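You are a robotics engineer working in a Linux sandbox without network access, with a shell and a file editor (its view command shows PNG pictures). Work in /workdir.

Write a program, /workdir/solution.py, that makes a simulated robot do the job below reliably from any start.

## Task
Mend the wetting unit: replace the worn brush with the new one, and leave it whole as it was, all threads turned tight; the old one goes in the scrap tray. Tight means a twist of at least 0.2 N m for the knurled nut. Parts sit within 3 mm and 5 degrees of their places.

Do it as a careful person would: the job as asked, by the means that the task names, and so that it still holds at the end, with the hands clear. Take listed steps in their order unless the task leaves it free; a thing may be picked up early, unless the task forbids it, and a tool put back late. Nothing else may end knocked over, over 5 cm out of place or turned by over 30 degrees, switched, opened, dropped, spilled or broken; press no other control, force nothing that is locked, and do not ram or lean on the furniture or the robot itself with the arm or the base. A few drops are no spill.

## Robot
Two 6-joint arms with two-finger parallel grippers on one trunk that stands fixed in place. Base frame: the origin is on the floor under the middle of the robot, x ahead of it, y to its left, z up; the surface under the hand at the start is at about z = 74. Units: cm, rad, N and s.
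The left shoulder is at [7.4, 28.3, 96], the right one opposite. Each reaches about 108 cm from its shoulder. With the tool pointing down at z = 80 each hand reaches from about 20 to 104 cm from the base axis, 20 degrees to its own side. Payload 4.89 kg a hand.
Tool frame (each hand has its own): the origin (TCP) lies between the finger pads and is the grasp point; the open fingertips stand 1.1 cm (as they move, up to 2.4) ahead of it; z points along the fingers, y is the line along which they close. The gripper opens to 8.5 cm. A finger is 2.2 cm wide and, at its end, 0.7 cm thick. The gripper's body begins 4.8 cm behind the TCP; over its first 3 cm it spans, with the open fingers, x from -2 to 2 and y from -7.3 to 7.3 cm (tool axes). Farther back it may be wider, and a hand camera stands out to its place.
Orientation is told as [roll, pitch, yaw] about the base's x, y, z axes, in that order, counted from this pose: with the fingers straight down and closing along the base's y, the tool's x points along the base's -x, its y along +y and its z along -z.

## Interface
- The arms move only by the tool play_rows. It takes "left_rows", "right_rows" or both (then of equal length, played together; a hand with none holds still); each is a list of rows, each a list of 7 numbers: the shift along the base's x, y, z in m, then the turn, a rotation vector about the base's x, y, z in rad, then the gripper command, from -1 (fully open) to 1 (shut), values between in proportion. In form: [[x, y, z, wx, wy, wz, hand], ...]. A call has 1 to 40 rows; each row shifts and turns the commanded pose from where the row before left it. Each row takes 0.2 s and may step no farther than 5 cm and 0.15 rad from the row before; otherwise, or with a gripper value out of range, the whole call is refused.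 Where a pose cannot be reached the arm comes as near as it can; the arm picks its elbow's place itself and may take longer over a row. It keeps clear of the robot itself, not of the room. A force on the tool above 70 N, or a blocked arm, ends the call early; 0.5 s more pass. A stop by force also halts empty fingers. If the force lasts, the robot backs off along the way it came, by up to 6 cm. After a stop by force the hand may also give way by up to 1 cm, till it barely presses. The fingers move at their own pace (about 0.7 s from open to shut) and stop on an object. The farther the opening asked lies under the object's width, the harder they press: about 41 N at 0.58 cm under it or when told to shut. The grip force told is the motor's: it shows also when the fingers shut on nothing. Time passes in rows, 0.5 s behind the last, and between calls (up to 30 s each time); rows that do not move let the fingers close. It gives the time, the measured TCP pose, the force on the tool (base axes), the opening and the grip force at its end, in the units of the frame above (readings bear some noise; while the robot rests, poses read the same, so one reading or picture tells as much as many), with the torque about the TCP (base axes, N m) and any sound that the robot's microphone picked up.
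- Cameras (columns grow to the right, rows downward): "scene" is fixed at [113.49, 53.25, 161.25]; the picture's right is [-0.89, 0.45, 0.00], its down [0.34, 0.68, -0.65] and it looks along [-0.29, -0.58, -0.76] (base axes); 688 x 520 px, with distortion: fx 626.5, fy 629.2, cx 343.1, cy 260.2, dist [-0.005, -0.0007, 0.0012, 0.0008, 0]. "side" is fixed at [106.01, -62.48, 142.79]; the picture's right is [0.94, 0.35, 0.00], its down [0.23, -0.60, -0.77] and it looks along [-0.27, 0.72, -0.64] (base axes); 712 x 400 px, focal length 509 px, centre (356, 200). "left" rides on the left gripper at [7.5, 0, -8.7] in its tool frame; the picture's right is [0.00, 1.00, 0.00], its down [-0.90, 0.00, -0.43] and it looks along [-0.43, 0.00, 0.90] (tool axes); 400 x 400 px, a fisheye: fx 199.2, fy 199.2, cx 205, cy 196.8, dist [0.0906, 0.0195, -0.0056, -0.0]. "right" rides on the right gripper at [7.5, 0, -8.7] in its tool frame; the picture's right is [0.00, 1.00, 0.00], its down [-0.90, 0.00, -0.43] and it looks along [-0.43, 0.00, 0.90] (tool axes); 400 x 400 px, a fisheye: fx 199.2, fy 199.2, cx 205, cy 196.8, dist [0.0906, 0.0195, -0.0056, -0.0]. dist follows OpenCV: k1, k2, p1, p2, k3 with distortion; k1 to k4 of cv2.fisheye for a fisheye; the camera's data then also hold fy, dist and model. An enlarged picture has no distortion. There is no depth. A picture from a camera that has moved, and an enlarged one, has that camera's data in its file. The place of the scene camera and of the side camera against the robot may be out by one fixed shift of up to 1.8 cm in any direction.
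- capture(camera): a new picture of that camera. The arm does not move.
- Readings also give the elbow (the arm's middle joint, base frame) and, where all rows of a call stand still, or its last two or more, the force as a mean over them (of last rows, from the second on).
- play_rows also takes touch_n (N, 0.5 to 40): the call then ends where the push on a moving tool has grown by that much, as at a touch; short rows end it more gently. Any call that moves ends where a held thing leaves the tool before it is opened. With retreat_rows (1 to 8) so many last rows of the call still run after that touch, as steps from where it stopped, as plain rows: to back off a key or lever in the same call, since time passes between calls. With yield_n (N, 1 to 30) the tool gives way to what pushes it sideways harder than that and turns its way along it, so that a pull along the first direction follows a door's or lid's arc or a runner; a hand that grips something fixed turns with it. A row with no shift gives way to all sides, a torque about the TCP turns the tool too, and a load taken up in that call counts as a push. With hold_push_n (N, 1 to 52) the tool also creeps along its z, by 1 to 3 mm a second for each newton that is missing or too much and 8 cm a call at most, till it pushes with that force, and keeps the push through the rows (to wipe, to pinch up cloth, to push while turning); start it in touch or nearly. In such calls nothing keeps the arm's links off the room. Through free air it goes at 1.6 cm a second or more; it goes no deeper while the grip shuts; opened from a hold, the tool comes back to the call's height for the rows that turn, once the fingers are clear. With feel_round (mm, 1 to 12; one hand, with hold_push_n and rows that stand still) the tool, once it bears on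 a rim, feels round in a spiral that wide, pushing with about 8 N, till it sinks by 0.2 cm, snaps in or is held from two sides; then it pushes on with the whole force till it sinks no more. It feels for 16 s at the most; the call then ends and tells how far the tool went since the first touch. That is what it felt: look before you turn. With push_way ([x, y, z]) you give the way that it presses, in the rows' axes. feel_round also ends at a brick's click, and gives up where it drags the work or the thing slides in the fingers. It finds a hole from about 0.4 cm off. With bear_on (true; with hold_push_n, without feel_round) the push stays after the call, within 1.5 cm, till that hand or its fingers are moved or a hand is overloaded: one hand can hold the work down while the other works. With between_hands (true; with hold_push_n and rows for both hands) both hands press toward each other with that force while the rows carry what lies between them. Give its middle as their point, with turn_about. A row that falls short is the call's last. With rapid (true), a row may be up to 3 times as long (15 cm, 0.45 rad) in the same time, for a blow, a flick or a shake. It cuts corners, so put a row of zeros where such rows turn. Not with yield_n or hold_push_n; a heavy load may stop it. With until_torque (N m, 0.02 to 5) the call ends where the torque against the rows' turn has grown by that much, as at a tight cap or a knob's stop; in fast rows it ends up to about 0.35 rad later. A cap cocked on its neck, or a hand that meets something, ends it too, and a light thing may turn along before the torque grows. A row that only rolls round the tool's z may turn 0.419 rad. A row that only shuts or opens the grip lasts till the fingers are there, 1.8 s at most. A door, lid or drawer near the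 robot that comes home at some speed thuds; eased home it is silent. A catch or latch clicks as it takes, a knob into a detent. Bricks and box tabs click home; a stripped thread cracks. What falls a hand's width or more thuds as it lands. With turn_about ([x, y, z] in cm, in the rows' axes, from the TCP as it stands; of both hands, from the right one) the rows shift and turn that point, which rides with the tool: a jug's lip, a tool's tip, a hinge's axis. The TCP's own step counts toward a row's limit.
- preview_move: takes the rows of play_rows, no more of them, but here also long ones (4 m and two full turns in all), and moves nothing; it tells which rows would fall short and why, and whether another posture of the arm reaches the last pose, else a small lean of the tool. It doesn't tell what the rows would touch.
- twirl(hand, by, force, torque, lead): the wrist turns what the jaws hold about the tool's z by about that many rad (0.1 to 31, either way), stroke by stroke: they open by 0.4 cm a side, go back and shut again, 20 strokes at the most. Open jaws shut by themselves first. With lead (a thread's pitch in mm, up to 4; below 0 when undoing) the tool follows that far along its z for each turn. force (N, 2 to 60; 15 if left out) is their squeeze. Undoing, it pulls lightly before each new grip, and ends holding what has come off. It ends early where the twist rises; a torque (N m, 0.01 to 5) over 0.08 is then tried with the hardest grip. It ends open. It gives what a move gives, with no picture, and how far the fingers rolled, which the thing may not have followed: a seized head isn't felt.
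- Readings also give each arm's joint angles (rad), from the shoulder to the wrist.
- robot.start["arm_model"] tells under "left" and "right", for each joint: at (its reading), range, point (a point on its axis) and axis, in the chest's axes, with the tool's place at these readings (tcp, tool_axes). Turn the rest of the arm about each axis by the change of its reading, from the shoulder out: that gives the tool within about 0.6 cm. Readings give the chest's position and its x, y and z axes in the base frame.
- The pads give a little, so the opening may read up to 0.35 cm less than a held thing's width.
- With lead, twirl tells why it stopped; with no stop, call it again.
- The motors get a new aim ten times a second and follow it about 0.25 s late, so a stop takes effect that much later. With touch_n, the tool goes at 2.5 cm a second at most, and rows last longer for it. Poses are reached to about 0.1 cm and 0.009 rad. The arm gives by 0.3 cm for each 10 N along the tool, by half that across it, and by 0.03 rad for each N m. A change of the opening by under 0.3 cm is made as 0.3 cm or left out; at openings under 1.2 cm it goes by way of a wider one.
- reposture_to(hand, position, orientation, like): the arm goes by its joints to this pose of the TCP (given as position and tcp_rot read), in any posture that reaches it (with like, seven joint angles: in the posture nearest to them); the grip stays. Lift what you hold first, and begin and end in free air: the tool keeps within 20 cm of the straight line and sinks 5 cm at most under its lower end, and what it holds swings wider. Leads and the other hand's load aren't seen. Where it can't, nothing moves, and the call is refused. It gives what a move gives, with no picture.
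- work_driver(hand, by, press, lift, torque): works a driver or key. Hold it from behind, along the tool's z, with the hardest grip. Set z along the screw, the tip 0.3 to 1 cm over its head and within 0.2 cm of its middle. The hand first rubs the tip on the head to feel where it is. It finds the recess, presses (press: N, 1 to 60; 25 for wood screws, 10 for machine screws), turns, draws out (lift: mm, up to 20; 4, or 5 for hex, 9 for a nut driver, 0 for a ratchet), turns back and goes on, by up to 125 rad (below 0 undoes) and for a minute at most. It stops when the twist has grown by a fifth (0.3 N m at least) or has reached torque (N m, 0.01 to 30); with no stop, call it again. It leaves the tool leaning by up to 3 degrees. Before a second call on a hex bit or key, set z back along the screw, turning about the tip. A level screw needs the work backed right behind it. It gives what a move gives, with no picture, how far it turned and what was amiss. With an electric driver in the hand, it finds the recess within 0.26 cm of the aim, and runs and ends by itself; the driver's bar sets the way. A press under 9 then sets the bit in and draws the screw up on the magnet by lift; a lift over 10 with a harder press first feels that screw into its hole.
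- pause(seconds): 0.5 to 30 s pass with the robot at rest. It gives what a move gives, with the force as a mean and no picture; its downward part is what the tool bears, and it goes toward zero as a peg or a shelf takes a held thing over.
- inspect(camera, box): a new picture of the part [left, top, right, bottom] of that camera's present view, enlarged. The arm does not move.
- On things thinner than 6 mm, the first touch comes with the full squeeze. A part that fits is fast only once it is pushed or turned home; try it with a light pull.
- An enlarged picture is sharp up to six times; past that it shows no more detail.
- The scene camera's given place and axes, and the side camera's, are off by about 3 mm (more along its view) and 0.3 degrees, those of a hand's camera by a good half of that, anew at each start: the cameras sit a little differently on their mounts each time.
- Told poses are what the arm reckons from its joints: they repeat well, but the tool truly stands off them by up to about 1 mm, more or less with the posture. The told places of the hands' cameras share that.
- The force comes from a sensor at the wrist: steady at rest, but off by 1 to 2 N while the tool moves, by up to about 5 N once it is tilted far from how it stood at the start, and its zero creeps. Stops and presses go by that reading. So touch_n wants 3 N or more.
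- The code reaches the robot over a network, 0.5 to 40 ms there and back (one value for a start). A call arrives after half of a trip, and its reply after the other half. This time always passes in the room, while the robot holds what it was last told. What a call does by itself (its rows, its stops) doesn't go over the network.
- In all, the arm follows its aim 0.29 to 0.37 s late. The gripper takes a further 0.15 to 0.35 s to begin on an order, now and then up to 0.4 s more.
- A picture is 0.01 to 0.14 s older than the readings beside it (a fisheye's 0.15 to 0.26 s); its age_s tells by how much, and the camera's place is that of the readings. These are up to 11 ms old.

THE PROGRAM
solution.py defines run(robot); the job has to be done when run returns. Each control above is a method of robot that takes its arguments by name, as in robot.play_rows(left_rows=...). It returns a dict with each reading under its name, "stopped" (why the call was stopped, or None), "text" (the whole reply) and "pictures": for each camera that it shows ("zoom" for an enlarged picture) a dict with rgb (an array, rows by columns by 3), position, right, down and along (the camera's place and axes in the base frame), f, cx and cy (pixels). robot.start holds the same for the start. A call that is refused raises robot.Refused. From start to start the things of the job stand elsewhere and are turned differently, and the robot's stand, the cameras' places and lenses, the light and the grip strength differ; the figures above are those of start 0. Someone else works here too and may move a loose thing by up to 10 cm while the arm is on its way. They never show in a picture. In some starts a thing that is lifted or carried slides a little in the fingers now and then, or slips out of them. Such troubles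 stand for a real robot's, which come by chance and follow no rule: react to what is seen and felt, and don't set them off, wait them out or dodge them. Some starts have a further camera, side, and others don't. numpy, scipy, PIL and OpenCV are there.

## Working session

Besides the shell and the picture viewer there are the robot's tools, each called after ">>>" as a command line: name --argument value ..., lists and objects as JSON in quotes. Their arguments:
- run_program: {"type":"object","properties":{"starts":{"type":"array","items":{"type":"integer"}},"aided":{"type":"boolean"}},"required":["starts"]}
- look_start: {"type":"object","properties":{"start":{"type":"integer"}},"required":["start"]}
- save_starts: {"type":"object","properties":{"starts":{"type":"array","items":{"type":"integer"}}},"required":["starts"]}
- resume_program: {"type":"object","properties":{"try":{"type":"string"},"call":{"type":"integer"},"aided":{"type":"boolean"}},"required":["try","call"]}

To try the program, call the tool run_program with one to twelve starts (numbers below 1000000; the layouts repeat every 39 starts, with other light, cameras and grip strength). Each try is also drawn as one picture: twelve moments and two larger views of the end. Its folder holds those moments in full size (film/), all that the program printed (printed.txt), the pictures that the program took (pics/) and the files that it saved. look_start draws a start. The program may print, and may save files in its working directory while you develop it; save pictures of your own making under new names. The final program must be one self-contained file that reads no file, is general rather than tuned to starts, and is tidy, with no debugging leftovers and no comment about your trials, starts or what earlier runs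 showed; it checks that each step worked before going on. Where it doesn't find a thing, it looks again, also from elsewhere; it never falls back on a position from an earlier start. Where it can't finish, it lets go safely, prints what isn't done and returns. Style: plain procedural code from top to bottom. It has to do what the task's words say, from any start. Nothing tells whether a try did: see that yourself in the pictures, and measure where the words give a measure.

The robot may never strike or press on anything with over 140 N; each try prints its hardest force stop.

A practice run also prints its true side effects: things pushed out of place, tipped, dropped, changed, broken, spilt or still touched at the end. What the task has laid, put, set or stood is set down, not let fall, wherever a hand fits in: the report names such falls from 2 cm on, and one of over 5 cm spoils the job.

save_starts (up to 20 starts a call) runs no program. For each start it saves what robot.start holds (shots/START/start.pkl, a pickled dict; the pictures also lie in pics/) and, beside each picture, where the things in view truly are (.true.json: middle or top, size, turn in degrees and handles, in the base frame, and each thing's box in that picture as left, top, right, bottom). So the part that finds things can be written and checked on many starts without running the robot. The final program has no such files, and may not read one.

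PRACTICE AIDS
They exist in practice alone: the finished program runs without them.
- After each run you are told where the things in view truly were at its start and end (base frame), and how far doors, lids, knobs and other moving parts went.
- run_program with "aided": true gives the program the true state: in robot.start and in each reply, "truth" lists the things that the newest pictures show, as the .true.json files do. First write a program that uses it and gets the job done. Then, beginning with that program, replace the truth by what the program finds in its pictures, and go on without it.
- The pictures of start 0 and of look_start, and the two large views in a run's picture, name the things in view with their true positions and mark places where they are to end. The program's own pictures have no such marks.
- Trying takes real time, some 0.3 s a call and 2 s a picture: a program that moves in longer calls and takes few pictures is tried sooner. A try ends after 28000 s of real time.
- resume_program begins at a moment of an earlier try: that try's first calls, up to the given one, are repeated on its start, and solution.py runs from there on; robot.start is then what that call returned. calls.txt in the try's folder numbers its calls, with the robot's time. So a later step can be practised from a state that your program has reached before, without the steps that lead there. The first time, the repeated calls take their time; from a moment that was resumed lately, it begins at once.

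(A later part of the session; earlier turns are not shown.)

```bash
cd /workdir && cat dev/p1_shapes.py dev/p3_room.py
```

```text
"""Mend the wetting unit: nuts off, plate off, change the brush, plate on, nuts tight.

Lengths are in cm. A pose is a 4 x 4 matrix. A part's x runs along its length and its z is
up when it stands as it should; its origin is the middle of the body that gets gripped.
"""
import contextlib
import itertools

import cv2
import numpy as np
from scipy.spatial import cKDTree
from scipy.spatial.transform import Rotation

# ---------------------------------------------------------------------------- sizes

STUD = 5.8                     # from the unit's middle to each stud
PLATE_TOP = 4.0                # heights are above the table
SEAT_FLOOR = 1.2
TRAY_FLOOR = 0.4
PITCH = 0.1
THREAD = 0.62                  # how far a nut travels from loose to tight
TWIST = 0.36                   # N m that the nuts are turned to
TWIST_ENOUGH = 0.26            # the least that counts as tight if the fingers slip before that

KIND = {'nut 1': 'nut', 'nut 2': 'nut', 'plate': 'plate', 'worn brush': 'brush',
        'new brush': 'brush', 'tray': 'tray', 'leaflet': 'leaflet', 'unit': 'unit'}
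NUTS = ('nut 1', 'nut 2')
END = {'nut 1': -1, 'nut 2': 1}
# The height of each thing's origin when it stands, and how far it reaches out from there.
FOOT = {'nut': 1.15, 'plate': 0.5, 'brush': 0.9, 'tray': 1.5}
RADIUS = {'nut': 1.7, 'plate': 7.6, 'brush': 4.6, 'tray': 8.2}
# The tilts in degrees at which each thing can lie on the table.
TILTS = {'nut': (0, 46, 90, 180), 'plate': (0,), 'brush': (0, 90, 105, 180), 'tray': (0,)}
# How closely each thing's outline is expected to lie on the edges in a picture.
SLACK = {'nut': 0.02, 'plate': 0.03, 'brush': 0.03, 'tray': 0.08}
# Each thing's colour, and the least area of it that counts as a sighting.
COLOUR = {'nut 1': ('gold', 1.0), 'nut 2': ('gold', 1.0), 'plate': ('pale', 16.0), 'tray': ('red', 15.0),
          'worn brush': ('brown', 8.0), 'new brush': ('green', 3.0)}

SIDE = {'right': -1, 'left': 1}
OTHER = {'right': 'left', 'left': 'right'}
WIDE = 8.5                     # the gripper's full opening
STRETCH = 81.0                 # the most that upper arm and forearm span
WRIST = 24.2                   # from the wrist's middle to the TCP
MOST_LEAN = 0.92               # how far the tool may lean from straight down
STAND_OFF = 4.5                # how far behind a grip the hand stops to look
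# The ways tried to a pose: the clearance wanted, and how far ahead and outward each swerves.
DETOURS = ((1.5, 0, 0), (1.5, 8, 0), (1.5, -8, 0), (1.5, 15, 12), (1.5, 0, 15), (0.5, 0, 0), (0.5, -8, 6))
DOWN = np.diag([-1.0, 1.0, -1.0, 1.0])
ENDWISE = (0, np.pi)           # the two turns in which a long part looks the same
BINS = 16                      # how many directions of edges are told apart
RANDOM = np.random.default_rng(0)

link = {}       # the robot, its newest readings and the present doubt
cameras = {}    # each camera's lens, white and measured offset
hands = {}      # each hand's commanded pose, opening and load
places = {}     # the pose of each thing as last seen
seats = {}      # where each part sits in the whole unit
fitters = {}    # the hand that has measured each seat and works at it
threads = {}    # for each nut on its thread, whether it is tight
lost = set()    # parts that are no longer where they were last seen
fallen = set()  # parts that slipped and have not been set down properly since
bumps = []      # the grips on the way to which the hand has met something unforeseen


class Trouble(Exception):
    """A step didn't work as it should."""


def attempt(step, *arguments):
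    """Runs a step. Gives what went wrong in it, or None."""
    try:
        step(*arguments)
    except (Trouble, link['robot'].Refused) as trouble:
        print('Trouble:', trouble)
        return str(trouble)
    return None


# ---------------------------------------------------------------------------- poses

def shift(x=0.0, y=0.0, z=0.0):
    pose = np.eye(4)
    pose[:3, 3] = x, y, z
    return pose


def turn(x=0.0, y=0.0, z=0.0):
    pose = np.eye(4)
    pose[:3, :3] = cv2.Rodrigues(np.array([x, y, z], float))[0]
    return pose


def level(x, y, z, yaw):
    return shift(x, y, z) @ turn(z=yaw)


def carried(pose, points):
    return np.asarray(points, float) @ pose[:3, :3].T + pose[:3, 3]


def yaw_of(pose):
    return np.arctan2(pose[1, 0], pose[0, 0])


def tilt_of(pose):
    return np.arccos(np.clip(pose[2, 2], -1, 1))


def apart(a, b):
    return np.linalg.norm(a[:3, 3] - b[:3, 3])


def turn_between(a, b):
    return Rotation.from_matrix(b[:3, :3] @ a[:3, :3].T).as_rotvec()


def wrapped(angle, period=2 * np.pi):
    return (angle + period / 2) % period - period / 2


def lowest(boxes, poses):
    """The height of a solid's lowest corner at a pose, or at each of several."""
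    up = poses[..., 2, :3]
    return poses[..., 2, 3] + (up @ boxes[:, :3].T - np.abs(up) @ boxes[:, 3:].T).min(-1)


def table_z():
    return places['unit'][2, 3] if 'unit' in places else 74.0


# ---------------------------------------------------------------------------- how things look
# A mark is a point, a tangent with the face on its left, that face's normal, and the normal
# of the face next to it. It shows when the first face looks at the camera and the other doesn't.

UP, NONE = np.array([0.0, 0.0, 1.0]), np.zeros(3)


def line_marks(corners, face, other=NONE, step=0.35):
    marks = []
    for a, b in zip(np.array(corners[:-1], float), np.array(corners[1:], float)):
        count = max(1, round(np.linalg.norm(b - a) / step))
        marks += [[a + (b - a) * (i + 0.5) / count, b - a, face, other] for i in range(count)]
    return marks


def ring_marks(radius, z, count, x=0.0, way=1, face=90, other=None):
    """A round edge. The normals of its faces are given by how many degrees they rise."""
    def normal(a, rise):
        return NONE if rise is None else (turn(z=a) @ turn(y=-np.radians(rise)))[:3, 0]

    return [[(x, 0, z) + radius * normal(a, 0), way * normal(a + np.pi / 2, 0), normal(a, face), normal(a, other)]
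            for a in (np.arange(count) + 0.25) * 2 * np.pi / count]


def cut_rectangle(x, y, cut):
    return [(x, cut - y), (x, y - cut), (x - cut, y), (cut - x, y), (-x, y - cut), (-x, cut - y),
            (cut - x, -y), (x - cut, -y)]


def prism_marks(outline, low, high, step):
    """The silhouette of an upright prism with a counter-clockwise outline."""
    outline = np.array(outline, float)
    edges = np.roll(outline, -1, 0) - outline
    normals = np.column_stack([edges[:, 1], -edges[:, 0], 0 * edges[:, 0]])
    marks = []
    for i, (a, b) in enumerate(zip(outline, outline + edges)):
        for ends, face, other in (([(*a, high), (*b, high)], UP, normals[i]),
                                  ([(*a, low), (*b, low)], normals[i], -UP),
                                  ([(*a, high), (*a, low)], normals[i], normals[i - 1])):
            marks += line_marks(ends, face, other, step) + line_marks(ends[::-1], other, face, step)
    return marks


def nut_looks(x=0.0):
    knurl = [(x + 1.36 * np.cos(a), 1.36 * np.sin(a)) for a in np.arange(16) * np.pi / 8]
    collar = ring_marks(0.73, -1.12, 24, x, 1, -45, -90) + ring_marks(0.73, -1.12, 24, x, -1, -90, -45)
    rings = [(1.2, 0.55, 48, 90), (0.412, 0.55, 24, 90), (1.2, 0.55, 36, 55, 90), (1.2, -0.55, 36, -65, -90),
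             (1.2, -0.55, 36, -90), (0.705, -1.13, 24, -90), (0.412, -1.13, 12, -90)]
    return [('gold', 0.4, prism_marks(knurl, -0.5, 0.45, 0.5) + collar),
            ('crease', 0.6, [mark for ring in rings for mark in ring_marks(*ring[:3], x, 1, *ring[3:])])]


def plate_looks():
    """The plate is the same on both faces."""
    rim = [(*corner, 0.5) for corner in cut_rectangle(7.2, 2.4, 0.4)]
    slot = [(3.38 * x, 0.97 * y, 0.5) for x, y in ((1, 1), (1, -1), (-1, -1), (-1, 1), (1, 1))]
    holes = ring_marks(0.38, 0.5, 12, x=STUD, way=-1) + ring_marks(0.38, 0.5, 12, x=-STUD, way=-1)
    face = [(0.5, line_marks(rim + rim[:1], UP, step=0.6)), (0.3, line_marks(slot, UP, step=0.5)), (0.2, holes)]
    return [('light', weight, [*marks, *np.multiply(marks, (1, -1, -1))]) for weight, marks in face]


def brush_looks(colour):
    tufts = [[(x, 0, z), UP, NONE, NONE] for x in np.linspace(-2.5, 2.5, 5) for z in (2.2, 3.4)]
    return [(colour, 0.8, prism_marks(cut_rectangle(3.86, 1.46, 0.05), -0.86, 0.86, 0.4)),
            ('bristles', 0.2, tufts)]


def fingertip_looks():
    """The outline of the open fingers' pads, in the tool's frame."""
    edges = np.array([[(1.1, 4.93, 0.0), (1.1, 4.93, 0.7)], [(1.1, 4.9, 0.88), (1.1, 4.4, 0.88)],
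                      [(0.6, 4.27, 1.22), (-0.6, 4.27, 1.22)], [(-1.09, 4.27, 0.6), (-1.09, 4.27, -1.5)]])
    both = [*edges[:, ::-1], *edges * [1, -1, 1]]
    return [('light', 1.0, [mark for edge in both for mark in line_marks(edge, NONE, step=0.08)])]


LOOKS = {'nut 1': nut_looks(), 'nut 2': nut_looks(), 'plate': plate_looks(),
         'both nuts': [(a[0], a[1], a[2] + b[2]) for a, b in zip(nut_looks(-STUD), nut_looks(STUD))],
         'new brush': brush_looks('green'), 'worn brush': brush_looks('brown'),
         'tray': [('red', 1.0, prism_marks(cut_rectangle(6.47, 4.97, 0.5), -1.1, 1.45, 1.0))],
         'fingertips': fingertip_looks()}
LOOKS = {name: [(channel, weight, np.array(marks, np.float32)) for channel, weight, marks in looks]
         for name, looks in LOOKS.items()}

# The leaflet's sheet leans back; its frame has x to the reader's right and y up the page.
SHEET = shift(0, -1.7, 13.4) @ turn(x=np.radians(59))
# Its dark print: middle, half size and darkness of each patch.
PRINT = [(-10.1, 13.0, 9.6, 1.1, 0.45), (-13.4, 5.0, 5.5, 3.0, 0.7), (-0.2, 2.5, 6.0, 3.1, 0.35),
         (-0.2, 4.5, 2.5, 2.0, 0.35), (13.1, 3.7, 5.8, 3.6, 0.3), (-13.1, -10.4, 5.6, 2.8, 0.18),
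         (0.0, -7.8, 5.6, 3.2, 0.55), (13.6, -9.2, 5.4, 3.3, 0.42), (12.9, -2.0, 6.2, 0.9, 0.3)]


# ---------------------------------------------------------------------------- room to move
# A solid is a list of boxes, each a middle and a half size.

def mirrored(*boxes):
    return np.unique([np.multiply(box, (x, y, 1, 1, 1, 1)) + 0.0
                      for box in boxes for x in (1, -1) for y in (1, -1)], axis=0)


def filled(boxes, step):
    grids = [np.meshgrid(*(np.linspace(m - h, m + h, int(2 * h / step) + 2) for m, h in zip(box[:3], box[3:])))
             for box in boxes]
    return np.vstack([np.reshape(grid, (3, -1)).T for grid in grids])


SOLID = {'nut': mirrored((0, 0, 0, 1.3, 0.45, 0.55), (0, 0, 0, 0.45, 1.3, 0.55), (0, 0, 0, 0.97, 0.97, 0.55),
                         (0, 0, -0.85, 0.55, 0.55, 0.3)),
         'plate': mirrored((0, 0, 0, 7.2, 2.4, 0.5)),
         'brush': mirrored((0, 0, 0, 3.9, 1.5, 0.9), (0, 0, 2.35, 3.0, 0.7, 1.45)),
         'tray': mirrored((0, 0, -1.3, 6.5, 5.0, 0.2), (0, 4.85, 0, 6.5, 0.15, 1.5), (6.35, 0, 0, 0.15, 5.0, 1.5)),
         'unit': mirrored((0, 0, 0.2, 8.5, 5.1, 0.15), (0, 4.95, 1.35, 8.5, 0.15, 1.0),     # trough
                          (8.35, 0, 1.35, 0.15, 5.1, 1.0),
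                          (5.8, 0, 1.7, 1.2, 1.4, 1.3), (5.8, 0, 4.2, 0.3, 0.3, 1.2),       # posts and studs
                          (0, 0, 0.8, 4.3, 1.15, 0.4), (3.3, 1.77, 1.2, 1.05, 0.19, 0.7),   # the brush's seat
                          (4.16, 0, 1.2, 0.19, 1.95, 0.7),
                          (9.55, 0, 0.35, 1.05, 1.05, 0.35), (6.0, 6.1, 1.5, 0.4, 1.0, 0.4))}
CLOUD = {kind: filled(boxes, 0.7) for kind, boxes in SOLID.items()}
CLOUD['leaflet'] = np.vstack([carried(SHEET, filled([(0, 0, 0, 22.2, 16.0, 1.2)], 1.5)),
                              filled([(0, 0, 0.3, 22.0, 10.6, 0.3)], 1.5)])


def resting(kind, tilt):
    """A thing's pose on the table when it is tipped over its side by so many degrees."""
    pose = turn(x=np.radians(tilt))
    return shift(z=-lowest(SOLID[kind], pose)) @ pose


def tip_ahead(opening):
    """How far the fingertips stand ahead of the TCP."""
    return np.sqrt(5.75 ** 2 - (opening / 2 - 0.55) ** 2) - 3.3


def hand_solid(opening):
    """The space that the hand takes at this opening and while it shuts by another cm."""
    half, tip = opening / 2, tip_ahead(opening - 1.0)
    gripper = mirrored((0, half + 0.125, tip - 0.25, 1.1, 0.625, 0.25), (0, half + 0.475, tip - 2.1, 1.1, 0.975, 1.6),
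                       (0, half + 1.55, tip - 5.4, 2.0, 2.05, 1.7), (0, 0, -6.2, 2.0, 7.3, 1.8),
                       (0, 0, -13.8, 4.3, 6.5, 6.8))
    return np.vstack([gripper, (7.75, 0, -10.5, 3.75, 2.6, 3.5)])


def home(hand):
    return shift(55, 42 * SIDE[hand], 112) @ DOWN


def arm_shape(hand, poses):
    """For each pose of the tool: the arm's corners from hand to shoulder, its spare reach and its wrist's roll."""
    base = hands[hand]['base']
    wrist = poses[:, :3, 3] - WRIST * poses[:, :3, 2]
    x, y, _ = (wrist - base).T
    azimuth = np.arctan2(y, x) + SIDE[hand] * np.arcsin(13.4 / np.maximum(np.hypot(x, y), 13.4))
    across = np.column_stack([-np.sin(azimuth), np.cos(azimuth), 0 * azimuth])
    ahead = np.cross(poses[:, :3, 2], across)
    ahead /= np.linalg.norm(ahead, axis=1, keepdims=True) + 1e-9
    outward = 13.4 * SIDE[hand] * across
    span = wrist - 10 * ahead + outward - base
    stretch = np.linalg.norm(span, axis=1, keepdims=True)
    along = (stretch ** 2 + 42.5 ** 2 - 39.2 ** 2) / (2 * stretch)
    elbow = base + (span * along + np.cross(span, across) * np.sqrt(np.maximum(42.5 ** 2 - along ** 2, 0))) / stretch
    corners = [wrist + 5 * poses[:, :3, 2], wrist, wrist - 10 * ahead, base + span, elbow, elbow - outward,
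               base - outward]
    roll = np.arctan2(-(poses[:, :3, 1] * ahead).sum(1), -(poses[:, :3, 0] * ahead).sum(1))
    joints = np.minimum(2.88 - np.abs(roll), -2 * (poses[:, 2, 2] + np.cos(MOST_LEAN)))
    return np.stack(corners, 1), np.min([STRETCH - stretch[:, 0], stretch[:, 0] - 32, 20 * joints], axis=0), roll


def strain(hand, poses):
    """How awkward it is to work at each pose: 0 at ease, infinite out of reach."""
    spare = np.minimum(arm_shape(hand, poses)[1], arm_shape(hand, shift(z=6) @ poses)[1])
    return np.where(spare > 0, 0.16 * np.maximum(7 - spare, 0) ** 2, np.inf)


def nearest_hand(pose):
    return min(hands, key=lambda hand: np.linalg.norm(pose[:2, 3] - hands[hand]['base'][:2]))


def loads():
    return {state['load'] for state in hands.values()}


def loaded_hand():
    return next((hand for hand in hands if hands[hand]['load']), None)


def surroundings(*but):
    """The points of all things that stand in known places."""
    names = places.keys() - lost - {*but} - loads()
    return cKDTree(np.vstack([NONE, *(carried(places[name], CLOUD[KIND[name]]) for name in sorted(names))]))


def gap(boxes, pose, around):
    """How far a solid at this pose stays from the table and the things around, up to 3 cm."""
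    points = (around.data - pose[:3, 3]) @ pose[:3, :3]
    points = points[(np.abs(points) < (np.abs(boxes[:, :3]) + boxes[:, 3:]).max(0) + 3).all(1)].T
    beyond = (np.abs(points - boxes[:, :3, None]) - boxes[:, 3:, None]).max(1)
    return min(lowest(boxes, pose) - table_z(), beyond.min(initial=3.0))


def arm_room(hand, pose, around):
    """How far the arm stays from everything else, and from the end of its reach, with the tool at this pose."""
    (corners,), (reach,), _ = arm_shape(hand, pose[None])
    links = np.linspace(corners[:-1], corners[1:], 14)
    spare = np.minimum(around.query(links, distance_upper_bound=9)[0], links[..., 2] - table_z() - 2.0)
    spare = np.minimum(spare, np.linalg.norm(links - home(OTHER[hand])[:3, 3] - 10 * UP, axis=2) - 11)
    return min(2 * reach + 2, (spare - [4.2, 4.5, 5.5, 4.2, 5.5, 5.0]).min() + min(link['doubt'] / 8, 1))


def room(hand, pose, opening, around, loaded=True):
    """How far arm, hand and load stay from everything else with the tool at this pose."""
    gaps = [arm_room(hand, pose, around), gap(hand_solid(opening), pose, around)]
    if loaded and hands[hand]['load']:
        gaps.append(gap(SOLID[KIND[hands[hand]['load']]], pose @ hands[hand]['hold'], around))
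    return min(gaps)


def pose_numbers(hand, pose):
    """Place, lean and yaw of the tool, the yaw counted within the wrist's range."""
    axis = np.cross(-UP, pose[:3, 2])
    lean = axis / (np.linalg.norm(axis) + 1e-12) * (np.pi - tilt_of(pose))
    about = np.arctan2(*(pose[:3, 3] - hands[hand]['base'])[1::-1]) + arm_shape(hand, pose[None])[2][0]
    return np.array([*pose[:3, 3], *lean[:2], about + wrapped(yaw_of(turn(*-lean) @ pose @ DOWN) - about)])


def through(stops, step):
    """The tool's poses on straight lines between stops, with a rest at each."""
    poses = []
    for a, b in zip(stops, stops[1:]):
        way = b - a
        count = int(np.ceil(max(np.linalg.norm(way[:3]) / step, (np.hypot(*way[3:5]) + abs(way[5])) / 0.14)))
        for x, y, z, lean_x, lean_y, yaw in np.linspace(a, b, count + 1)[1:]:
            poses.append(shift(x, y, z) @ turn(lean_x, lean_y) @ turn(z=yaw) @ DOWN)
        poses += poses[-1:] * min(count, 1)
    return poses


def route(hand, goal, opening):
    """The stops of the lowest clear way to a pose, or None. Near its ends it may be as narrow as they are."""
    around = surroundings()
    ends = np.array([hands[hand]['aim'], goal])
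    spare = [room(hand, end, opening, around) - 0.1 for end in ends]
    a, b = (pose_numbers(hand, end) for end in ends)
    up = np.eye(6)[2]
    rises = sorted(itertools.product((0, 0.5, 1.2, 2, 3, 4.2, 6, 9, 15, 22, 30), repeat=2),
                   key=lambda rise: sum(rise) + 3 * max(a[2] + rise[0], b[2] + rise[1]))
    for wanted, x, y in DETOURS:
        for rise_a, rise_b in rises:
            detour = [(a + b + up * (rise_a + rise_b)) / 2 + [x, y * SIDE[hand], 0, 0, 0, 0]] if x or y else []
            stops = [a, a + up * rise_a, *detour, b + up * rise_b, b]
            poses = RANDOM.permutation([goal, *through(stops, 1.0)])
            needs = (spare + 0.2 * np.linalg.norm(poses[:, None, :2, 3] - ends[:, :2, 3], axis=2)).min(1)
            if all(room(hand, pose, opening, around) > min(need, wanted) for pose, need in zip(poses, needs)):
                return stops
    return None


# ---------------------------------------------------------------------------- moving

def tool(hand):
    """The measured pose of a hand's tool."""
    pose = shift(*link[hand + '_position'])
    pose[:3, :3] = Rotation.from_euler('xyz', link[hand + '_tcp_rot']).as_matrix()
    return pose @ DOWN


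def play(hand, poses, opening=None, **limit):
    """Leads the tool through the poses. Tells whether the given limit on touch or torque stopped it."""
    state, stopped = hands[hand], None
    if opening is not None:
        state['opening'] = min(opening, WIDE)
    while poses and not stopped:
        rows = [[*(b - a)[:3, 3] / 100, *turn_between(a, b), 1 - 2 * state['opening'] / WIDE]
                for a, b in zip([state['aim'], *poses], poses[:40])]
        link.update(link['robot'].play_rows(**{hand + '_rows': np.round(rows, 8).tolist()}, **limit))
        stopped = link['stopped']
        state['aim'], poses = tool(hand) if stopped else poses[:40][-1], poses[40:]
    name = state['load']
    if name:
        places[name] = tool(hand) @ state['hold']
        if abs(link[hand + '_grip_width'] - state['width']) > 0.3 or 'left the tool' in (stopped or ''):
            state['load'] = None
            lost.add(name)
            fallen.add(name)
            raise Trouble(f'the {name} slipped from the fingers')
    if stopped and 'asked' not in stopped:
        raise Trouble(stopped)
    return bool(stopped)


def slide(hand, goal, step=2.0):
    """Moves straight to a pose and comes to rest."""
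    play(hand, through([pose_numbers(hand, pose) for pose in (hands[hand]['aim'], goal)], step) + [goal])


def feel(hand, start, way, step, force):
    """Moves from the start along a way till the tool meets this force. Tells whether it did."""
    length = np.linalg.norm(way)
    touched = play(hand, [shift(*way * part) @ start for part in np.linspace(0, 1, int(length / step) + 2)],
                   touch_n=force)
    if touched:
        hands[hand]['aim'] = shift(*way * ((tool(hand) - start)[:3, 3] @ way) / length ** 2) @ start
    return touched


def grip(hand, opening):
    play(hand, [hands[hand]['aim']], opening)


def travel(hand, goal, opening=WIDE):
    """Goes to a pose in free air by a clear way, with the other arm out of the way."""
    if apart(hands[OTHER[hand]]['aim'], home(OTHER[hand])) > 1 and apart(goal, home(hand)) > 1:
        travel(OTHER[hand], home(OTHER[hand]))
    state = hands[hand]
    state['aim'] = tool(hand)
    opening = 0.0 if state['load'] else opening
    stops = route(hand, goal, max(opening, link[hand + '_grip_width']))
    if stops is None:
        raise Trouble(f'the {hand} hand finds no clear way')
    play(hand, through(stops, 2.0 if state['load'] else 4.0) + [goal], opening)


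def trimmed(hand):
    """The present aim, set right by what the tool misses it by. Sideways the wrist does that: it steps finer."""
    aim = hands[hand]['aim']
    outward = (aim[:3, 3] - hands[hand]['base']) * [1, 1, 0]
    outward /= np.linalg.norm(outward)
    miss = (aim - tool(hand))[:3, 3]
    swing = turn(*miss @ np.cross(UP, outward) / WRIST * outward @ aim[:3, :3])
    return shift(*outward * (miss @ outward) + UP * miss) @ aim @ shift(z=-WRIST) @ swing @ shift(z=WRIST)


def rolled(start, angle, step=0.4):
    """The poses of a roll about the tool's own axis, counter-clockwise as seen from above."""
    return [start @ turn(z=-part) for part in np.linspace(0, angle, int(abs(angle) / step) + 2)[1:]]
```

```bash
cd /workdir && cat dev/p2_vision.py dev/p4_find.py
```

```text
# ---------------------------------------------------------------------------- reading pictures

def axes_of(picture):
    return np.array([picture['right'], picture['down'], picture['along']], float)


def fisheye_radius(picture, angle):
    return angle * np.polyval([*picture['dist'][::-1], 1.0], angle ** 2)


def project(picture, points):
    local = (np.asarray(points, float) - picture['position']) @ axes_of(picture).T
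    x, y, z = np.moveaxis(local, -1, 0)
    if picture.get('model') == 'fisheye':
        radius = np.hypot(x, y) + 1e-9
        scale = fisheye_radius(picture, np.minimum(np.arctan2(radius, z), 1.5)) / radius
    else:
        scale = 1 / np.maximum(z, 0.1)
    return np.stack([picture['cx'] + picture['f'] * x * scale,
                     picture['cy'] + picture.get('fy', picture['f']) * y * scale], -1)


def on_plane(picture, pixel, z):
    """Where the ray through a pixel meets the level plane at height z."""
    x = (pixel[0] - picture['cx']) / picture['f']
    y = (pixel[1] - picture['cy']) / picture.get('fy', picture['f'])
    ahead = 1.0
    if picture.get('model') == 'fisheye':
        angles = np.linspace(0, 1.5, 200)
        radius = np.hypot(x, y) + 1e-9
        ahead = radius / np.tan(np.interp(radius, fisheye_radius(picture, angles), angles))
    ray = np.array([x, y, ahead]) @ axes_of(picture)
    return picture['position'] + ray * (z - picture['position'][2]) / min(ray[2], -0.01)


def balanced(picture, blur):
    """The picture's colours with the table as white."""
    return cv2.GaussianBlur(picture['rgb'].astype(np.float32), (0, 0), blur) / np.float32(picture['white'])


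def colour_mask(picture, colour):
    red, green, blue = cv2.split(balanced(picture, 0.9))
    if colour == 'pale':
        about = cv2.medianBlur(np.uint8(np.clip(100 * green, 0, 255)), 151) / 100
        return (green > 1.09 * about) & (about > 0.6) & (blue > 0.85 * red) & (blue < 1.04 * red)
    if colour == 'green':
        return green > 1.17 * red + 0.018
    if colour == 'red':
        return (red > 1.9 * green + 0.03) & (blue > 0.55 * green)
    warm = (green > 0.55 * red) & (green < 1.05 * red) & (blue < 0.8 * red - 0.015)
    gold = warm & (blue < np.maximum(0.48 * red - 0.05, red - 0.48))
    if colour == 'gold':
        return gold
    if colour == 'brown':
        return warm & ~gold & (red < 0.9)
    grey = np.log(balanced(picture, 0.6)[..., 0] + 0.1)
    rough = np.abs(grey - cv2.medianBlur(grey, 5))
    return warm & (cv2.GaussianBlur(rough, (0, 0), 3) > 0.02)


def distance_maps(picture, channel):
    """For each direction, how far each pixel lies from an edge of the channel that faces that way."""
    if channel in picture:
        return picture[channel]
    if channel == 'bristles':
        layers = [cv2.medianBlur(colour_mask(picture, channel).astype(np.uint8), 7) > 0]
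    else:
        if channel in ('light', 'crease'):
            image = balanced(picture, 1.0)[..., :2].mean(2)
        else:
            image = cv2.medianBlur(colour_mask(picture, channel).astype(np.uint8), 5).astype(np.float32)
            image = cv2.GaussianBlur(image, (0, 0), 1.5)
        du, dv = (cv2.Sobel(image, cv2.CV_32F, *way) * 1000 for way in ((1, 0), (0, 1)))
        edges = cv2.Canny(du.astype(np.int16), dv.astype(np.int16), 70, 140, L2gradient=True) > 0
        period = np.pi if channel == 'crease' else 2 * np.pi
        facing = np.arctan2(dv, du)
        layers = [edges & (np.abs(wrapped(facing - k * 2 * np.pi / BINS, period)) < 0.5) for k in range(BINS)]
    picture[channel] = np.vstack([np.minimum(cv2.distanceTransform((~layer).astype(np.uint8), cv2.DIST_L2, 5), 999)
                                  for layer in layers])
    return picture[channel]


def match(name, pictures, poses, slack, stride=1):
    """How well the thing's marks lie on the pictures' edges at each pose, from 0 to 1."""
    if len(poses) > 2000:
        return np.concatenate([match(name, pictures, poses[i:i + 2000], slack, stride)
                               for i in range(0, len(poses), 2000)])
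    shares = []
    for channel, _, marks in LOOKS[name]:
        points, tangents, faces, others = np.moveaxis(marks[::stride], 1, 0)
        hits = counts = 0.0
        for picture in pictures:
            height, width = picture['rgb'].shape[:2]
            rotation = np.float32(axes_of(picture) @ poses[:, :3, :3])
            origin = np.float32((poses[:, :3, 3] - picture['position']) @ axes_of(picture).T)
            eye = -np.einsum('nij,ni->nj', rotation, origin)
            shows = (eye @ faces.T >= (points * faces).sum(1)) & (eye @ others.T <= (points * others).sum(1))
            x, y, z = np.moveaxis(rotation @ points.T + origin[..., None], 1, 0)
            tx, ty, tz = np.moveaxis(rotation @ tangents.T, 1, 0)
            scale = np.float32(picture['f']) / np.maximum(z, 1)
            u, v = np.float32(picture['cx'] - 0.5) + x * scale, np.float32(picture['cy'] - 0.5) + y * scale
            inside = (u > 0) & (u < width - 1) & (v > 0) & (v < height - 1)
            maps = distance_maps(picture, channel)
            layer = np.rint(np.arctan2(x * tz - tx * z, ty * z - y * tz) * np.float32(BINS / 2 / np.pi))
            v += layer % (len(maps) // height) * height
            off = cv2.remap(maps, u, v, cv2.INTER_LINEAR) / (scale * slack)
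            hits = hits + ((shows & inside) / (1 + off * off)).sum(1)
            counts = counts + shows.sum(1) * picture.get('share', 1.0)
        shares.append(hits / np.maximum(counts, 0.1 * len(points) * len(pictures)))
    return sum(weight * np.minimum(share, 3 * shares[0]) for (_, weight, _), share in zip(LOOKS[name], shares))


def nudged(poses, steps, axes=np.eye(3)):
    """Poses shifted and turned about their own origins by steps that are given in these axes."""
    out = np.broadcast_to(poses, (len(steps), 4, 4)).copy()
    out[:, :3, 3] += steps[:, :3] @ axes.T
    out[:, :3, :3] = Rotation.from_rotvec(steps[:, 3:] @ axes.T).as_matrix() @ out[:, :3, :3]
    return out


def refine(name, pictures, pose, spread, axes=np.eye(3), slack=0.04):
    """The best pose near the given one, and its match; spread says how far off each freedom may be."""
    mean, cover = np.zeros(6), np.diag(np.square(spread) + 1e-12)
    for i in range(26):
        count = 1000 if i < 2 else 200
        steps = mean + RANDOM.standard_normal((count, 6)) @ np.linalg.cholesky(cover + 1e-14 * np.eye(6)).T
        steps = np.clip(steps, -3 * np.array(spread), 3 * np.array(spread))
        scores = match(name, pictures, nudged(pose, steps, axes), max(slack, 0.6 * max(spread[:3]) * 0.8 ** i))
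        best = steps[np.argsort(-scores)[:20]] - mean
        mean, cover = mean + best.mean(0), 0.35 * cover + 0.65 * best.T @ best / len(best)
    pose = nudged(pose, mean[None], axes)
    return pose[0], match(name, pictures, pose, 2 * slack)[0]


def best_pose(name, pictures, spot, tilts=None):
    """The thing's likeliest pose near a spot and its match: on the table at one of these tilts, or else anyhow."""
    kind, tumbled = KIND[name], tilts is None
    reach, count = 2.0 + 0.3 * RADIUS[kind], 60000 if tumbled else 12000 * len(tilts)
    rests = np.array([resting(kind, tilt) for tilt in tilts or TILTS[kind]])
    poses = nudged(shift(*spot[:2], table_z()) @ RANDOM.choice(rests, count),
                   RANDOM.uniform(-1, 1, (count, 6)) * [reach, reach, 0, 0, 0, np.pi])
    if tumbled:
        leans = RANDOM.standard_normal((count, 6)) * [0, 0, 0, 1, 1, 0]
        poses = nudged(poses, leans * RANDOM.choice([0.1, 0.4 if kind == 'plate' else 0.8], (count, 1)))
        poses[:, 2, 3] += table_z() - lowest(SOLID[kind], poses) + 6 * RANDOM.uniform(0, 1, count) ** 2
    freedom = np.array([1, 1, tumbled, tumbled, tumbled, 1]) / np.repeat([1, 0.7 * RADIUS[kind]], 3)
    scores = match(name, pictures, poses, 0.6, 3)
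    poses = poses[np.argsort(-scores)[:300]]
    for size, kept in zip(np.geomspace(0.5, 0.06, 16), np.geomspace(300, 8, 16).astype(int)):
        steps = RANDOM.standard_normal((len(poses), 4500 // len(poses), 6)) * freedom * size * 0.7
        steps[:, 0] = 0
        tries = nudged(np.repeat(poses, steps.shape[1], 0), steps.reshape(-1, 6))
        tries[:, 2, 3] += np.maximum(table_z() - 0.05 - lowest(SOLID[kind], tries), 0)
        scores = match(name, pictures, tries, size, 2).reshape(len(poses), -1)
        poses = tries.reshape(len(poses), -1, 4, 4)[np.arange(len(poses)), scores.argmax(1)]
        poses = poses[np.argsort(-scores.max(1))[:kept]]
    starts = list(poses[:2])
    if kind == 'nut':
        starts += [level(*poses[0, :2, 3], lowest(SOLID[kind], poses[0]), 0) @ rest for rest in rests[[0, -1]]]
    if tumbled:
        starts += [poses[0] @ turn(x=roll) for roll in ((-0.22, 0.22) if kind == 'plate' else [np.pi])]
    freedom[2] = max(tumbled, 0.35 * (len(pictures) > 1))
    fits = [refine(name, pictures, start, spread * freedom) for start in starts for spread in (0.12, 0.25)]
    fits = [(pose, score - 0.4 * max(table_z() - 0.2 - lowest(SOLID[kind], pose), 0)) for pose, score in fits]
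    pose, score = max(fits, key=lambda fit: fit[1])
    sunk = table_z() - lowest(SOLID[kind], pose)
    return shift(z=max(sunk, 0) if tumbled else sunk) @ pose, score


def strays(picture, name, height, unknown=()):
    """The patches of a thing's colour that no known thing explains, as (place, area)."""
    colour, least = COLOUR[name]
    mask = cv2.medianBlur(colour_mask(picture, colour).astype(np.uint8), 3)
    for known in places.keys() - lost - {*unknown}:
        if KIND[known] in ('leaflet', KIND[name]):
            outline = cv2.convexHull(np.int32(project(picture, carried(places[known], CLOUD[KIND[known]]))))
            cv2.drawContours(mask, [outline], 0, 0, cv2.FILLED)
            cv2.drawContours(mask, [outline], 0, 0, 7)
    mask = cv2.morphologyEx(mask, cv2.MORPH_CLOSE, np.ones((5, 5), np.uint8))
    _, _, stats, middles = cv2.connectedComponentsWithStats(mask)
    found = []
    for pixels, middle in zip(stats[1:, cv2.CC_STAT_AREA], middles[1:]):
        place = on_plane(picture, middle + 0.5, table_z() + height)
        area = pixels * (np.linalg.norm(place - picture['position']) / picture['f']) ** 2
        if 25 < place[0] < 125 and abs(place[1]) < 75 and area > least:
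            found.append((place, area))
    return sorted(found, key=lambda patch: -patch[1])


def nut_pair(picture):
    """The unit's rough pose from its two nuts, or None."""
    nuts = [patch for patch in strays(picture, 'nut 1', PLATE_TOP + FOOT['nut'], NUTS) if 2.2 < patch[1] < 13]
    pairs = [(abs(np.linalg.norm(a - b) - 2 * STUD) + 0.15 * (abs(size_a - 6) + abs(size_b - 6)), a, b)
             for (a, size_a), (b, size_b) in itertools.combinations(nuts, 2)]
    misfit, a, b = min(pairs, key=lambda pair: pair[0], default=(np.inf, None, None))
    if misfit > 1.8:
        return None
    return level(*(a + b)[:2] / 2, table_z(), np.arctan2(*(b - a)[1::-1]) % np.pi)


def print_match(picture, stands):
    """How like the leaflet's print the picture is for each stand (x, y, yaw), from -1 to 1."""
    a, b = (grid.ravel() for grid in np.mgrid[-20:21:2.0, -13:14:2.0])
    paper = -sum(dark * np.exp(-0.7 * (((a - x) / w) ** 2 + ((b - y) / h) ** 2) ** 2) for x, y, w, h, dark in PRINT)
    paper = (paper - paper.mean()) / paper.std()
    x, y, z = carried(SHEET, np.column_stack([a, b, 0 * a])).T
    cos, sin = np.cos(stands[:, 2:]), np.sin(stands[:, 2:])
    points = np.stack([stands[:, :1] + cos * x - sin * y, stands[:, 1:2] + sin * x + cos * y,
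                       table_z() + z + 0 * cos], -1)
    if 'soft' not in picture:
        picture['soft'] = balanced(picture, picture['f'] / 125).mean(2)
    seen = cv2.remap(picture['soft'], np.float32(project(picture, points)), None, cv2.INTER_LINEAR, borderValue=0.6)
    return seen @ paper / len(paper) / (seen.std(1) + 0.01)


def find_leaflet(picture):
    """How well the leaflet's print shows where it shows best, and the leaflet's pose there."""
    found = []
    for yaw in np.arange(0, 2 * np.pi, 0.17):
        stands = np.array([(x, y, yaw) for x in np.arange(24, 110, 2.5) for y in np.arange(-56, 57, 2.5)])
        scores = print_match(picture, stands)
        found.append((scores.max(), stands[scores.argmax()]))
    score, stand = max(found, key=lambda one: one[0])
    for size in (1.0, 0.5, 0.2):
        stands = stand + RANDOM.uniform(-size, size, (500, 3)) * [2.5, 2.5, 0.2]
        scores = print_match(picture, stands)
        score, stand = scores.max(), stands[scores.argmax()]
    return score, level(*stand[:2], table_z(), stand[2])


# ---------------------------------------------------------------------------- finding things

def mounted(picture, pose):
    """The place and axes of a picture's camera, carried by a pose."""
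    return dict(zip(('right', 'down', 'along'), axes_of(picture) @ pose[:3, :3].T),
                position=carried(pose, picture['position']))


def corrected(camera, picture):
    """A picture with its camera's white and measured place."""
    lens = cameras[camera]
    return {**picture, **mounted(lens, tool(camera) if camera in hands else np.eye(4)), 'white': lens['white']}


def take(camera):
    return corrected(camera, link['robot'].capture(camera=camera)['pictures'][camera])


def zoom(camera, points, margin):
    """An enlarged picture of the points and a margin round them."""
    lens = corrected(camera, cameras[camera])
    size = np.array(lens['rgb'].shape[1::-1])
    pixels = project(lens, points[:, None] + margin * np.vstack([np.eye(3), -np.eye(3)]))
    pixels = np.clip(pixels.reshape(-1, 2), 0, size)
    half = size * np.clip((np.ptp(pixels, axis=0) / size).max(), 1 / 6, 0.9) / 2
    middle = np.clip((pixels.min(0) + pixels.max(0)) / 2, half, size - half)
    box = [int(edge) for edge in (*(middle - half), *(middle + half))]
    return corrected(camera, link['robot'].inspect(camera=camera, box=box)['pictures']['zoom'])


def zoom_on_spot(camera, name, spot):
    radius = 1.15 * RADIUS[KIND[name]] + 2.0
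    ring = [(radius * np.cos(a), radius * np.sin(a), z) for a in np.arange(12) * np.pi / 6 for z in (0, 5.5)]
    return zoom(camera, carried(shift(*spot[:2], table_z()), ring), 0)


def set_up_camera(camera):
    """Learns a camera's lens and white, and a hand camera's place on the tool from the open fingers."""
    lens = cameras[camera] = dict(link['robot'].capture(camera=camera)['pictures'][camera])
    u, v = project(lens, [(x, y, table_z()) for x in range(62, 100, 2) for y in range(-36, 37, 2)]).astype(int).T
    shown = (u >= 0) & (u < lens['rgb'].shape[1]) & (v >= 0) & (v < lens['rgb'].shape[0])
    colours = lens['rgb'][v[shown], u[shown]] if shown.any() else lens['rgb'].reshape(-1, 3)
    lens['white'] = np.median(colours[colours[:, 1] >= 0.6 * np.percentile(colours[:, 1], 75)], 0)
    if camera in hands:
        pose = tool(camera)
        lens.update(mounted(lens, np.linalg.inv(pose)))
        views = [{**zoom(camera, carried(pose, [(0, y, 0.2)]), 2.3), 'share': 0.5} for y in (-4.6, 4.6)]
        seen, score = refine('fingertips', views, pose, [0.4, 0.4, 0.4, 0, 0, 0], slack=0.015)
        if score > 0.5:
            lens.update(mounted(lens, np.linalg.inv(seen) @ pose))


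def stand_over(hand, spot, height, yaw=0.0, ahead=2.0):
    """Takes the hand as near as it safely gets to where its camera looks down on a spot."""
    around = surroundings()
    azimuth = np.arctan2(*(spot[:2] - hands[hand]['base'][:2])[::-1])
    ahead = 11 if hands[hand]['load'] else ahead
    best = level(*spot[:2], table_z() + height, azimuth + yaw) @ shift(x=ahead) @ DOWN
    for step in sorted(itertools.product(range(-39, 22, 3), range(-24, 25, 4), (0, 4, 9, 16)), key=np.linalg.norm):
        if room(hand, shift(*step) @ best, WIDE, around) > 2:
            return travel(hand, shift(*step) @ best)
    raise Trouble(f'the {hand} hand finds no place to look from')


def record(name, pose):
    """Notes where a thing was found, unless its twin is there. Of poses that look alike it keeps the nearest."""
    kind = KIND[name]
    if any(KIND[other] == kind and apart(places[other], pose) < 1.2 for other in places.keys() - lost):
        return False
    if kind == 'plate' and pose[2, 2] < 0:
        pose = pose @ turn(x=np.pi)
    if kind == 'nut':
        flat = abs(pose[2, 2]) > 0.997
        yaw = yaw_of(places['unit']) if flat else np.arctan2(pose[0, 2], -pose[1, 2])
        pose = level(*pose[:3, 3], yaw) @ turn(x=np.pi * (pose[2, 2] < 0) if flat else tilt_of(pose))
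    elif name in places and pose[:3, 0] @ places[name][:3, 0] < 0:
        pose = pose @ turn(z=np.pi)
    places[name] = pose
    lost.discard(name)
    return True


def likely_spots(name, pictures):
    """The two places where a lost thing most likely is, by its colour and by where it was last."""
    last = places.get(name, places['unit'])[:3, 3]
    ranked = [(np.linalg.norm(spot - last) - 5 * min(area / COLOUR[name][1], 5), spot) for picture in pictures
              for spot, area in strays(picture, name, np.clip(last[2] - table_z(), 1.3, 2.5))]
    spots = []
    for _, spot in sorted(ranked + [(3.0, last)] * (name in places), key=lambda one: one[0]):
        if all(np.linalg.norm((spot - other)[:2]) > 2 for other in spots):
            spots.append(spot)
    return spots[:2]


def spot_from_afar(name, camera, picture):
    """Looks for a thing that stands on the table without moving. Tells whether it is there."""
    for spot in likely_spots(name, [picture]):
        pose, score = best_pose(name, [zoom_on_spot(camera, name, spot)], spot, [0])
        if score > 0.5 and record(name, pose):
            return True
    return False


def spot_from_near(name, hand, spot, least):
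    """Looks at a spot from three sides for a thing that may lie anyhow. Tells whether it is there."""
    views, kind = [], KIND[name]
    for yaw in (-1.9, 0.0, 1.9):
        stand_over(hand, spot, 10 + RADIUS[kind], yaw, -1.5 - RADIUS[kind] / 2)
        views.append(zoom_on_spot(hand, name, spot))
    pose, score = best_pose(name, views, spot, TILTS[kind])
    if name != 'tray':
        tumbled, better = best_pose(name, views, spot)
        propped = surroundings().query(carried(tumbled, CLOUD[kind]))[0].min() < 0.8
        grounded = lowest(SOLID[kind], tumbled) < table_z() + 0.4
        if better > score + (0.05 if propped else 0.2 if grounded else 1):
            pose, score = tumbled, better
    return score > least and record(name, pose)


def find(name):
    """Searches for a thing: round its last place, with every camera from afar, then all over the table."""
    last = places.get(name, places['unit'])
    lookouts = [last, None, shift(x=8) @ last, shift(y=25) @ places['unit'], shift(y=-25) @ places['unit']]
    for lookout, least in zip(lookouts, (0.45, 0.42, 0.38, 0.35, 0.35)):
        if lookout is None:
            for hand in hands:
                if not hands[hand]['load']:
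                    travel(hand, home(hand))
            pictures = [take(camera) for camera in cameras]
        else:
            hand = loaded_hand() or nearest_hand(lookout)
            stand_over(hand, lookout[:3, 3], 20)
            pictures = [take(hand)]
        for spot in likely_spots(name, pictures):
            if spot_from_near(name, loaded_hand() or nearest_hand(shift(*spot)), spot, least):
                return
    raise Trouble(f'the {name} is nowhere to be seen')


def locate(hand, name, least=0.45, rise=0.0):
    """Tells how far a thing is from its known place. One view is enough to measure it anew if it is upright."""
    kind = KIND[name]
    picture = zoom(hand, carried(places[name], CLOUD[kind]), 1.0)
    spread = [0.4, 0.4, rise, 0, 0, 0 if kind == 'nut' else 0.04]
    pose, score = refine(name, [picture], places[name], spread, slack=SLACK[kind])
    if score < least:
        lost.add(name)
        raise Trouble(f'the {name} is not where it should be')
    off = apart(pose, places[name])
    if off > 0.9 or tilt_of(pose) < 0.1:
        places[name] = pose
    return off


def look_in_hand(hand):
    """Measures how the load lies between the fingers: as it was gripped, slid, swung or far off centre."""
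    state, pose = hands[hand], tool(hand)
    name, kind = state['load'], KIND[state['load']]
    views = [zoom(hand, carried(places[name], CLOUD[kind]), 0.8)]
    best, score = None, 0.25
    for along, out, swing in ((0.15, 0, 0), (0.25, 0.35, 0), (0.25, 0.35, 0.08), (0.4 * RADIUS[kind], 0.4, 0.2)):
        seen, better = refine(name, views, places[name], [along, 0, out, 0, swing, 0], pose[:3, :3], SLACK[kind])
        if better > score + 0.06:
            best, score = seen, better
    if best is None:
        raise Trouble(f'the {name} does not show between the fingers')
    places[name], state['hold'] = best, np.linalg.inv(pose) @ best


def over_unit(points, margin=0.0):
    return (np.abs(carried(np.linalg.inv(places['unit']), points)[..., :2]) < np.add((8.5, 5.1), margin)).all(-1).any()


def on_unit(name):
    return over_unit(carried(places[name], CLOUD[KIND[name]]))


def stands(name):
    """Whether a thing stands upright on the table."""
    low = places[name][2, 3] < table_z() + FOOT[KIND[name]] + 0.3
    return low and tilt_of(places[name]) < 0.1 and not on_unit(name)


def keep_track():
    """Notices by their colours when things that stand on the table have been moved."""
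    picture = take('scene')
    for name in ('tray', 'new brush', *NUTS):
        if name in lost or not stands(name):
            continue
        if any(np.linalg.norm(spot - places[name][:3, 3]) < 11 + RADIUS[KIND[name]] and not over_unit(spot, 2.5)
               for spot, _ in strays(picture, name, 1.3)):
            lost.add(name)
            if not spot_from_afar(name, 'scene', picture):
                find(name)


def look_all_round():
    """A picture from each camera. Notes where the leaflet stands if one of them shows it."""
    pictures = {camera: take(camera) for camera in cameras}
    score, leaflet = max((find_leaflet(picture) for picture in pictures.values()), key=lambda one: one[0])
    if score > 0.55:
        places['leaflet'] = leaflet
    return pictures


def look_for_unit():
    """The unit's rough pose, if need be as seen with a hand held over the table."""
    for hand in (None, *hands):
        if hand:
            travel(hand, shift(75, 15 * SIDE[hand], 110) @ turn(z=-1.5 * SIDE[hand]) @ DOWN)
        pairs = [pair for pair in map(nut_pair, look_all_round().values()) if pair is not None]
        if pairs:
            return min(pairs, key=lambda a: sum(min(apart(a, b), 5) for b in pairs) + RANDOM.uniform(0, link['doubt']))
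    raise Trouble('the wetting unit is nowhere to be seen')


def assemble_at(unit):
    """Notes the unit's pose, with all its parts in their seats."""
    seats['plate'] = unit @ shift(z=PLATE_TOP - FOOT['plate'])
    seats['worn brush'] = seats['new brush'] = unit @ shift(z=SEAT_FLOOR + FOOT['brush'])
    for name in NUTS:
        seats[name] = unit @ shift(END[name] * STUD, 0, PLATE_TOP + FOOT['nut'])
    places.update({name: seats[name] for name in (*NUTS, 'plate', 'worn brush')}, unit=unit)


def measure_unit(views, guess, spread, slack):
    """The unit's pose from the outlines of its nuts."""
    up = shift(z=PLATE_TOP + FOOT['nut'])
    pose, score = refine('both nuts', views, guess @ up, spread, slack=slack)
    if score < 0.4:
        raise Trouble('the nuts of the wetting unit do not show clearly')
    return pose @ np.linalg.inv(up)


def sight_unit(camera, rise):
    """The unit's pose as a camera sees it near its known place."""
    picture = zoom(camera, np.array([seats[name][:3, 3] for name in NUTS]), 5.0)
    guess = nut_pair(picture)
    if guess is None or apart(guess, places['unit']) > 5:
        raise Trouble('the wetting unit is not where it seemed to be')
    return measure_unit([picture], guess, [0.3, 0.3, rise, 0, 0, 0.02], 0.06)


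def get_ready():
    """Takes both hands up and aside, and gets to know the cameras."""
    for hand in hands:
        slide(hand, shift(z=(home(hand) - tool(hand))[2, 3]) @ tool(hand), 4.0)
        slide(hand, home(hand), 4.0)
    for camera in sorted(link['robot'].start['pictures'], key=lambda camera: camera in hands):
        set_up_camera(camera)


def survey():
    """Measures the unit from close by, sets the fixed cameras right by it and finds the tray and the new brush."""
    places.clear()
    get_ready()
    assemble_at(look_for_unit())
    hand = nearest_hand(places['unit'])
    stand_over(hand, places['unit'][:3, 3], 19)
    assemble_at(sight_unit(hand, 0.5))
    seen = []
    for yaw in ENDWISE:
        travel(hand, places['unit'] @ level(0, 0, 11.5, yaw) @ DOWN)
        views = [{**zoom(hand, carried(seats[name], CLOUD['nut']), 1.1), 'share': 0.5} for name in NUTS]
        seen.append(measure_unit(views, places['unit'], [0.2, 0.2, 0.2, 0, 0, 0.01], SLACK['nut']))
    assemble_at(level(*sum(seen)[:3, 3] / 2, yaw_of(sum(seen))))
    travel(hand, home(hand))
    for camera in sorted(cameras.keys() - hands.keys()):
        with contextlib.suppress(Trouble):
            error = (places['unit'] - sight_unit(camera, 0.0))[:3, 3]
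            cameras[camera].update(mounted(cameras[camera], shift(*error)))
    fitters.update({name: nearest_hand(seat) if name in NUTS else hand for name, seat in seats.items()})
    threads.update({name: True for name in NUTS})
    lost.update(('tray', 'new brush'))
    for camera, picture in look_all_round().items():
        for name in sorted(lost):
            spot_from_afar(name, camera, picture)
```

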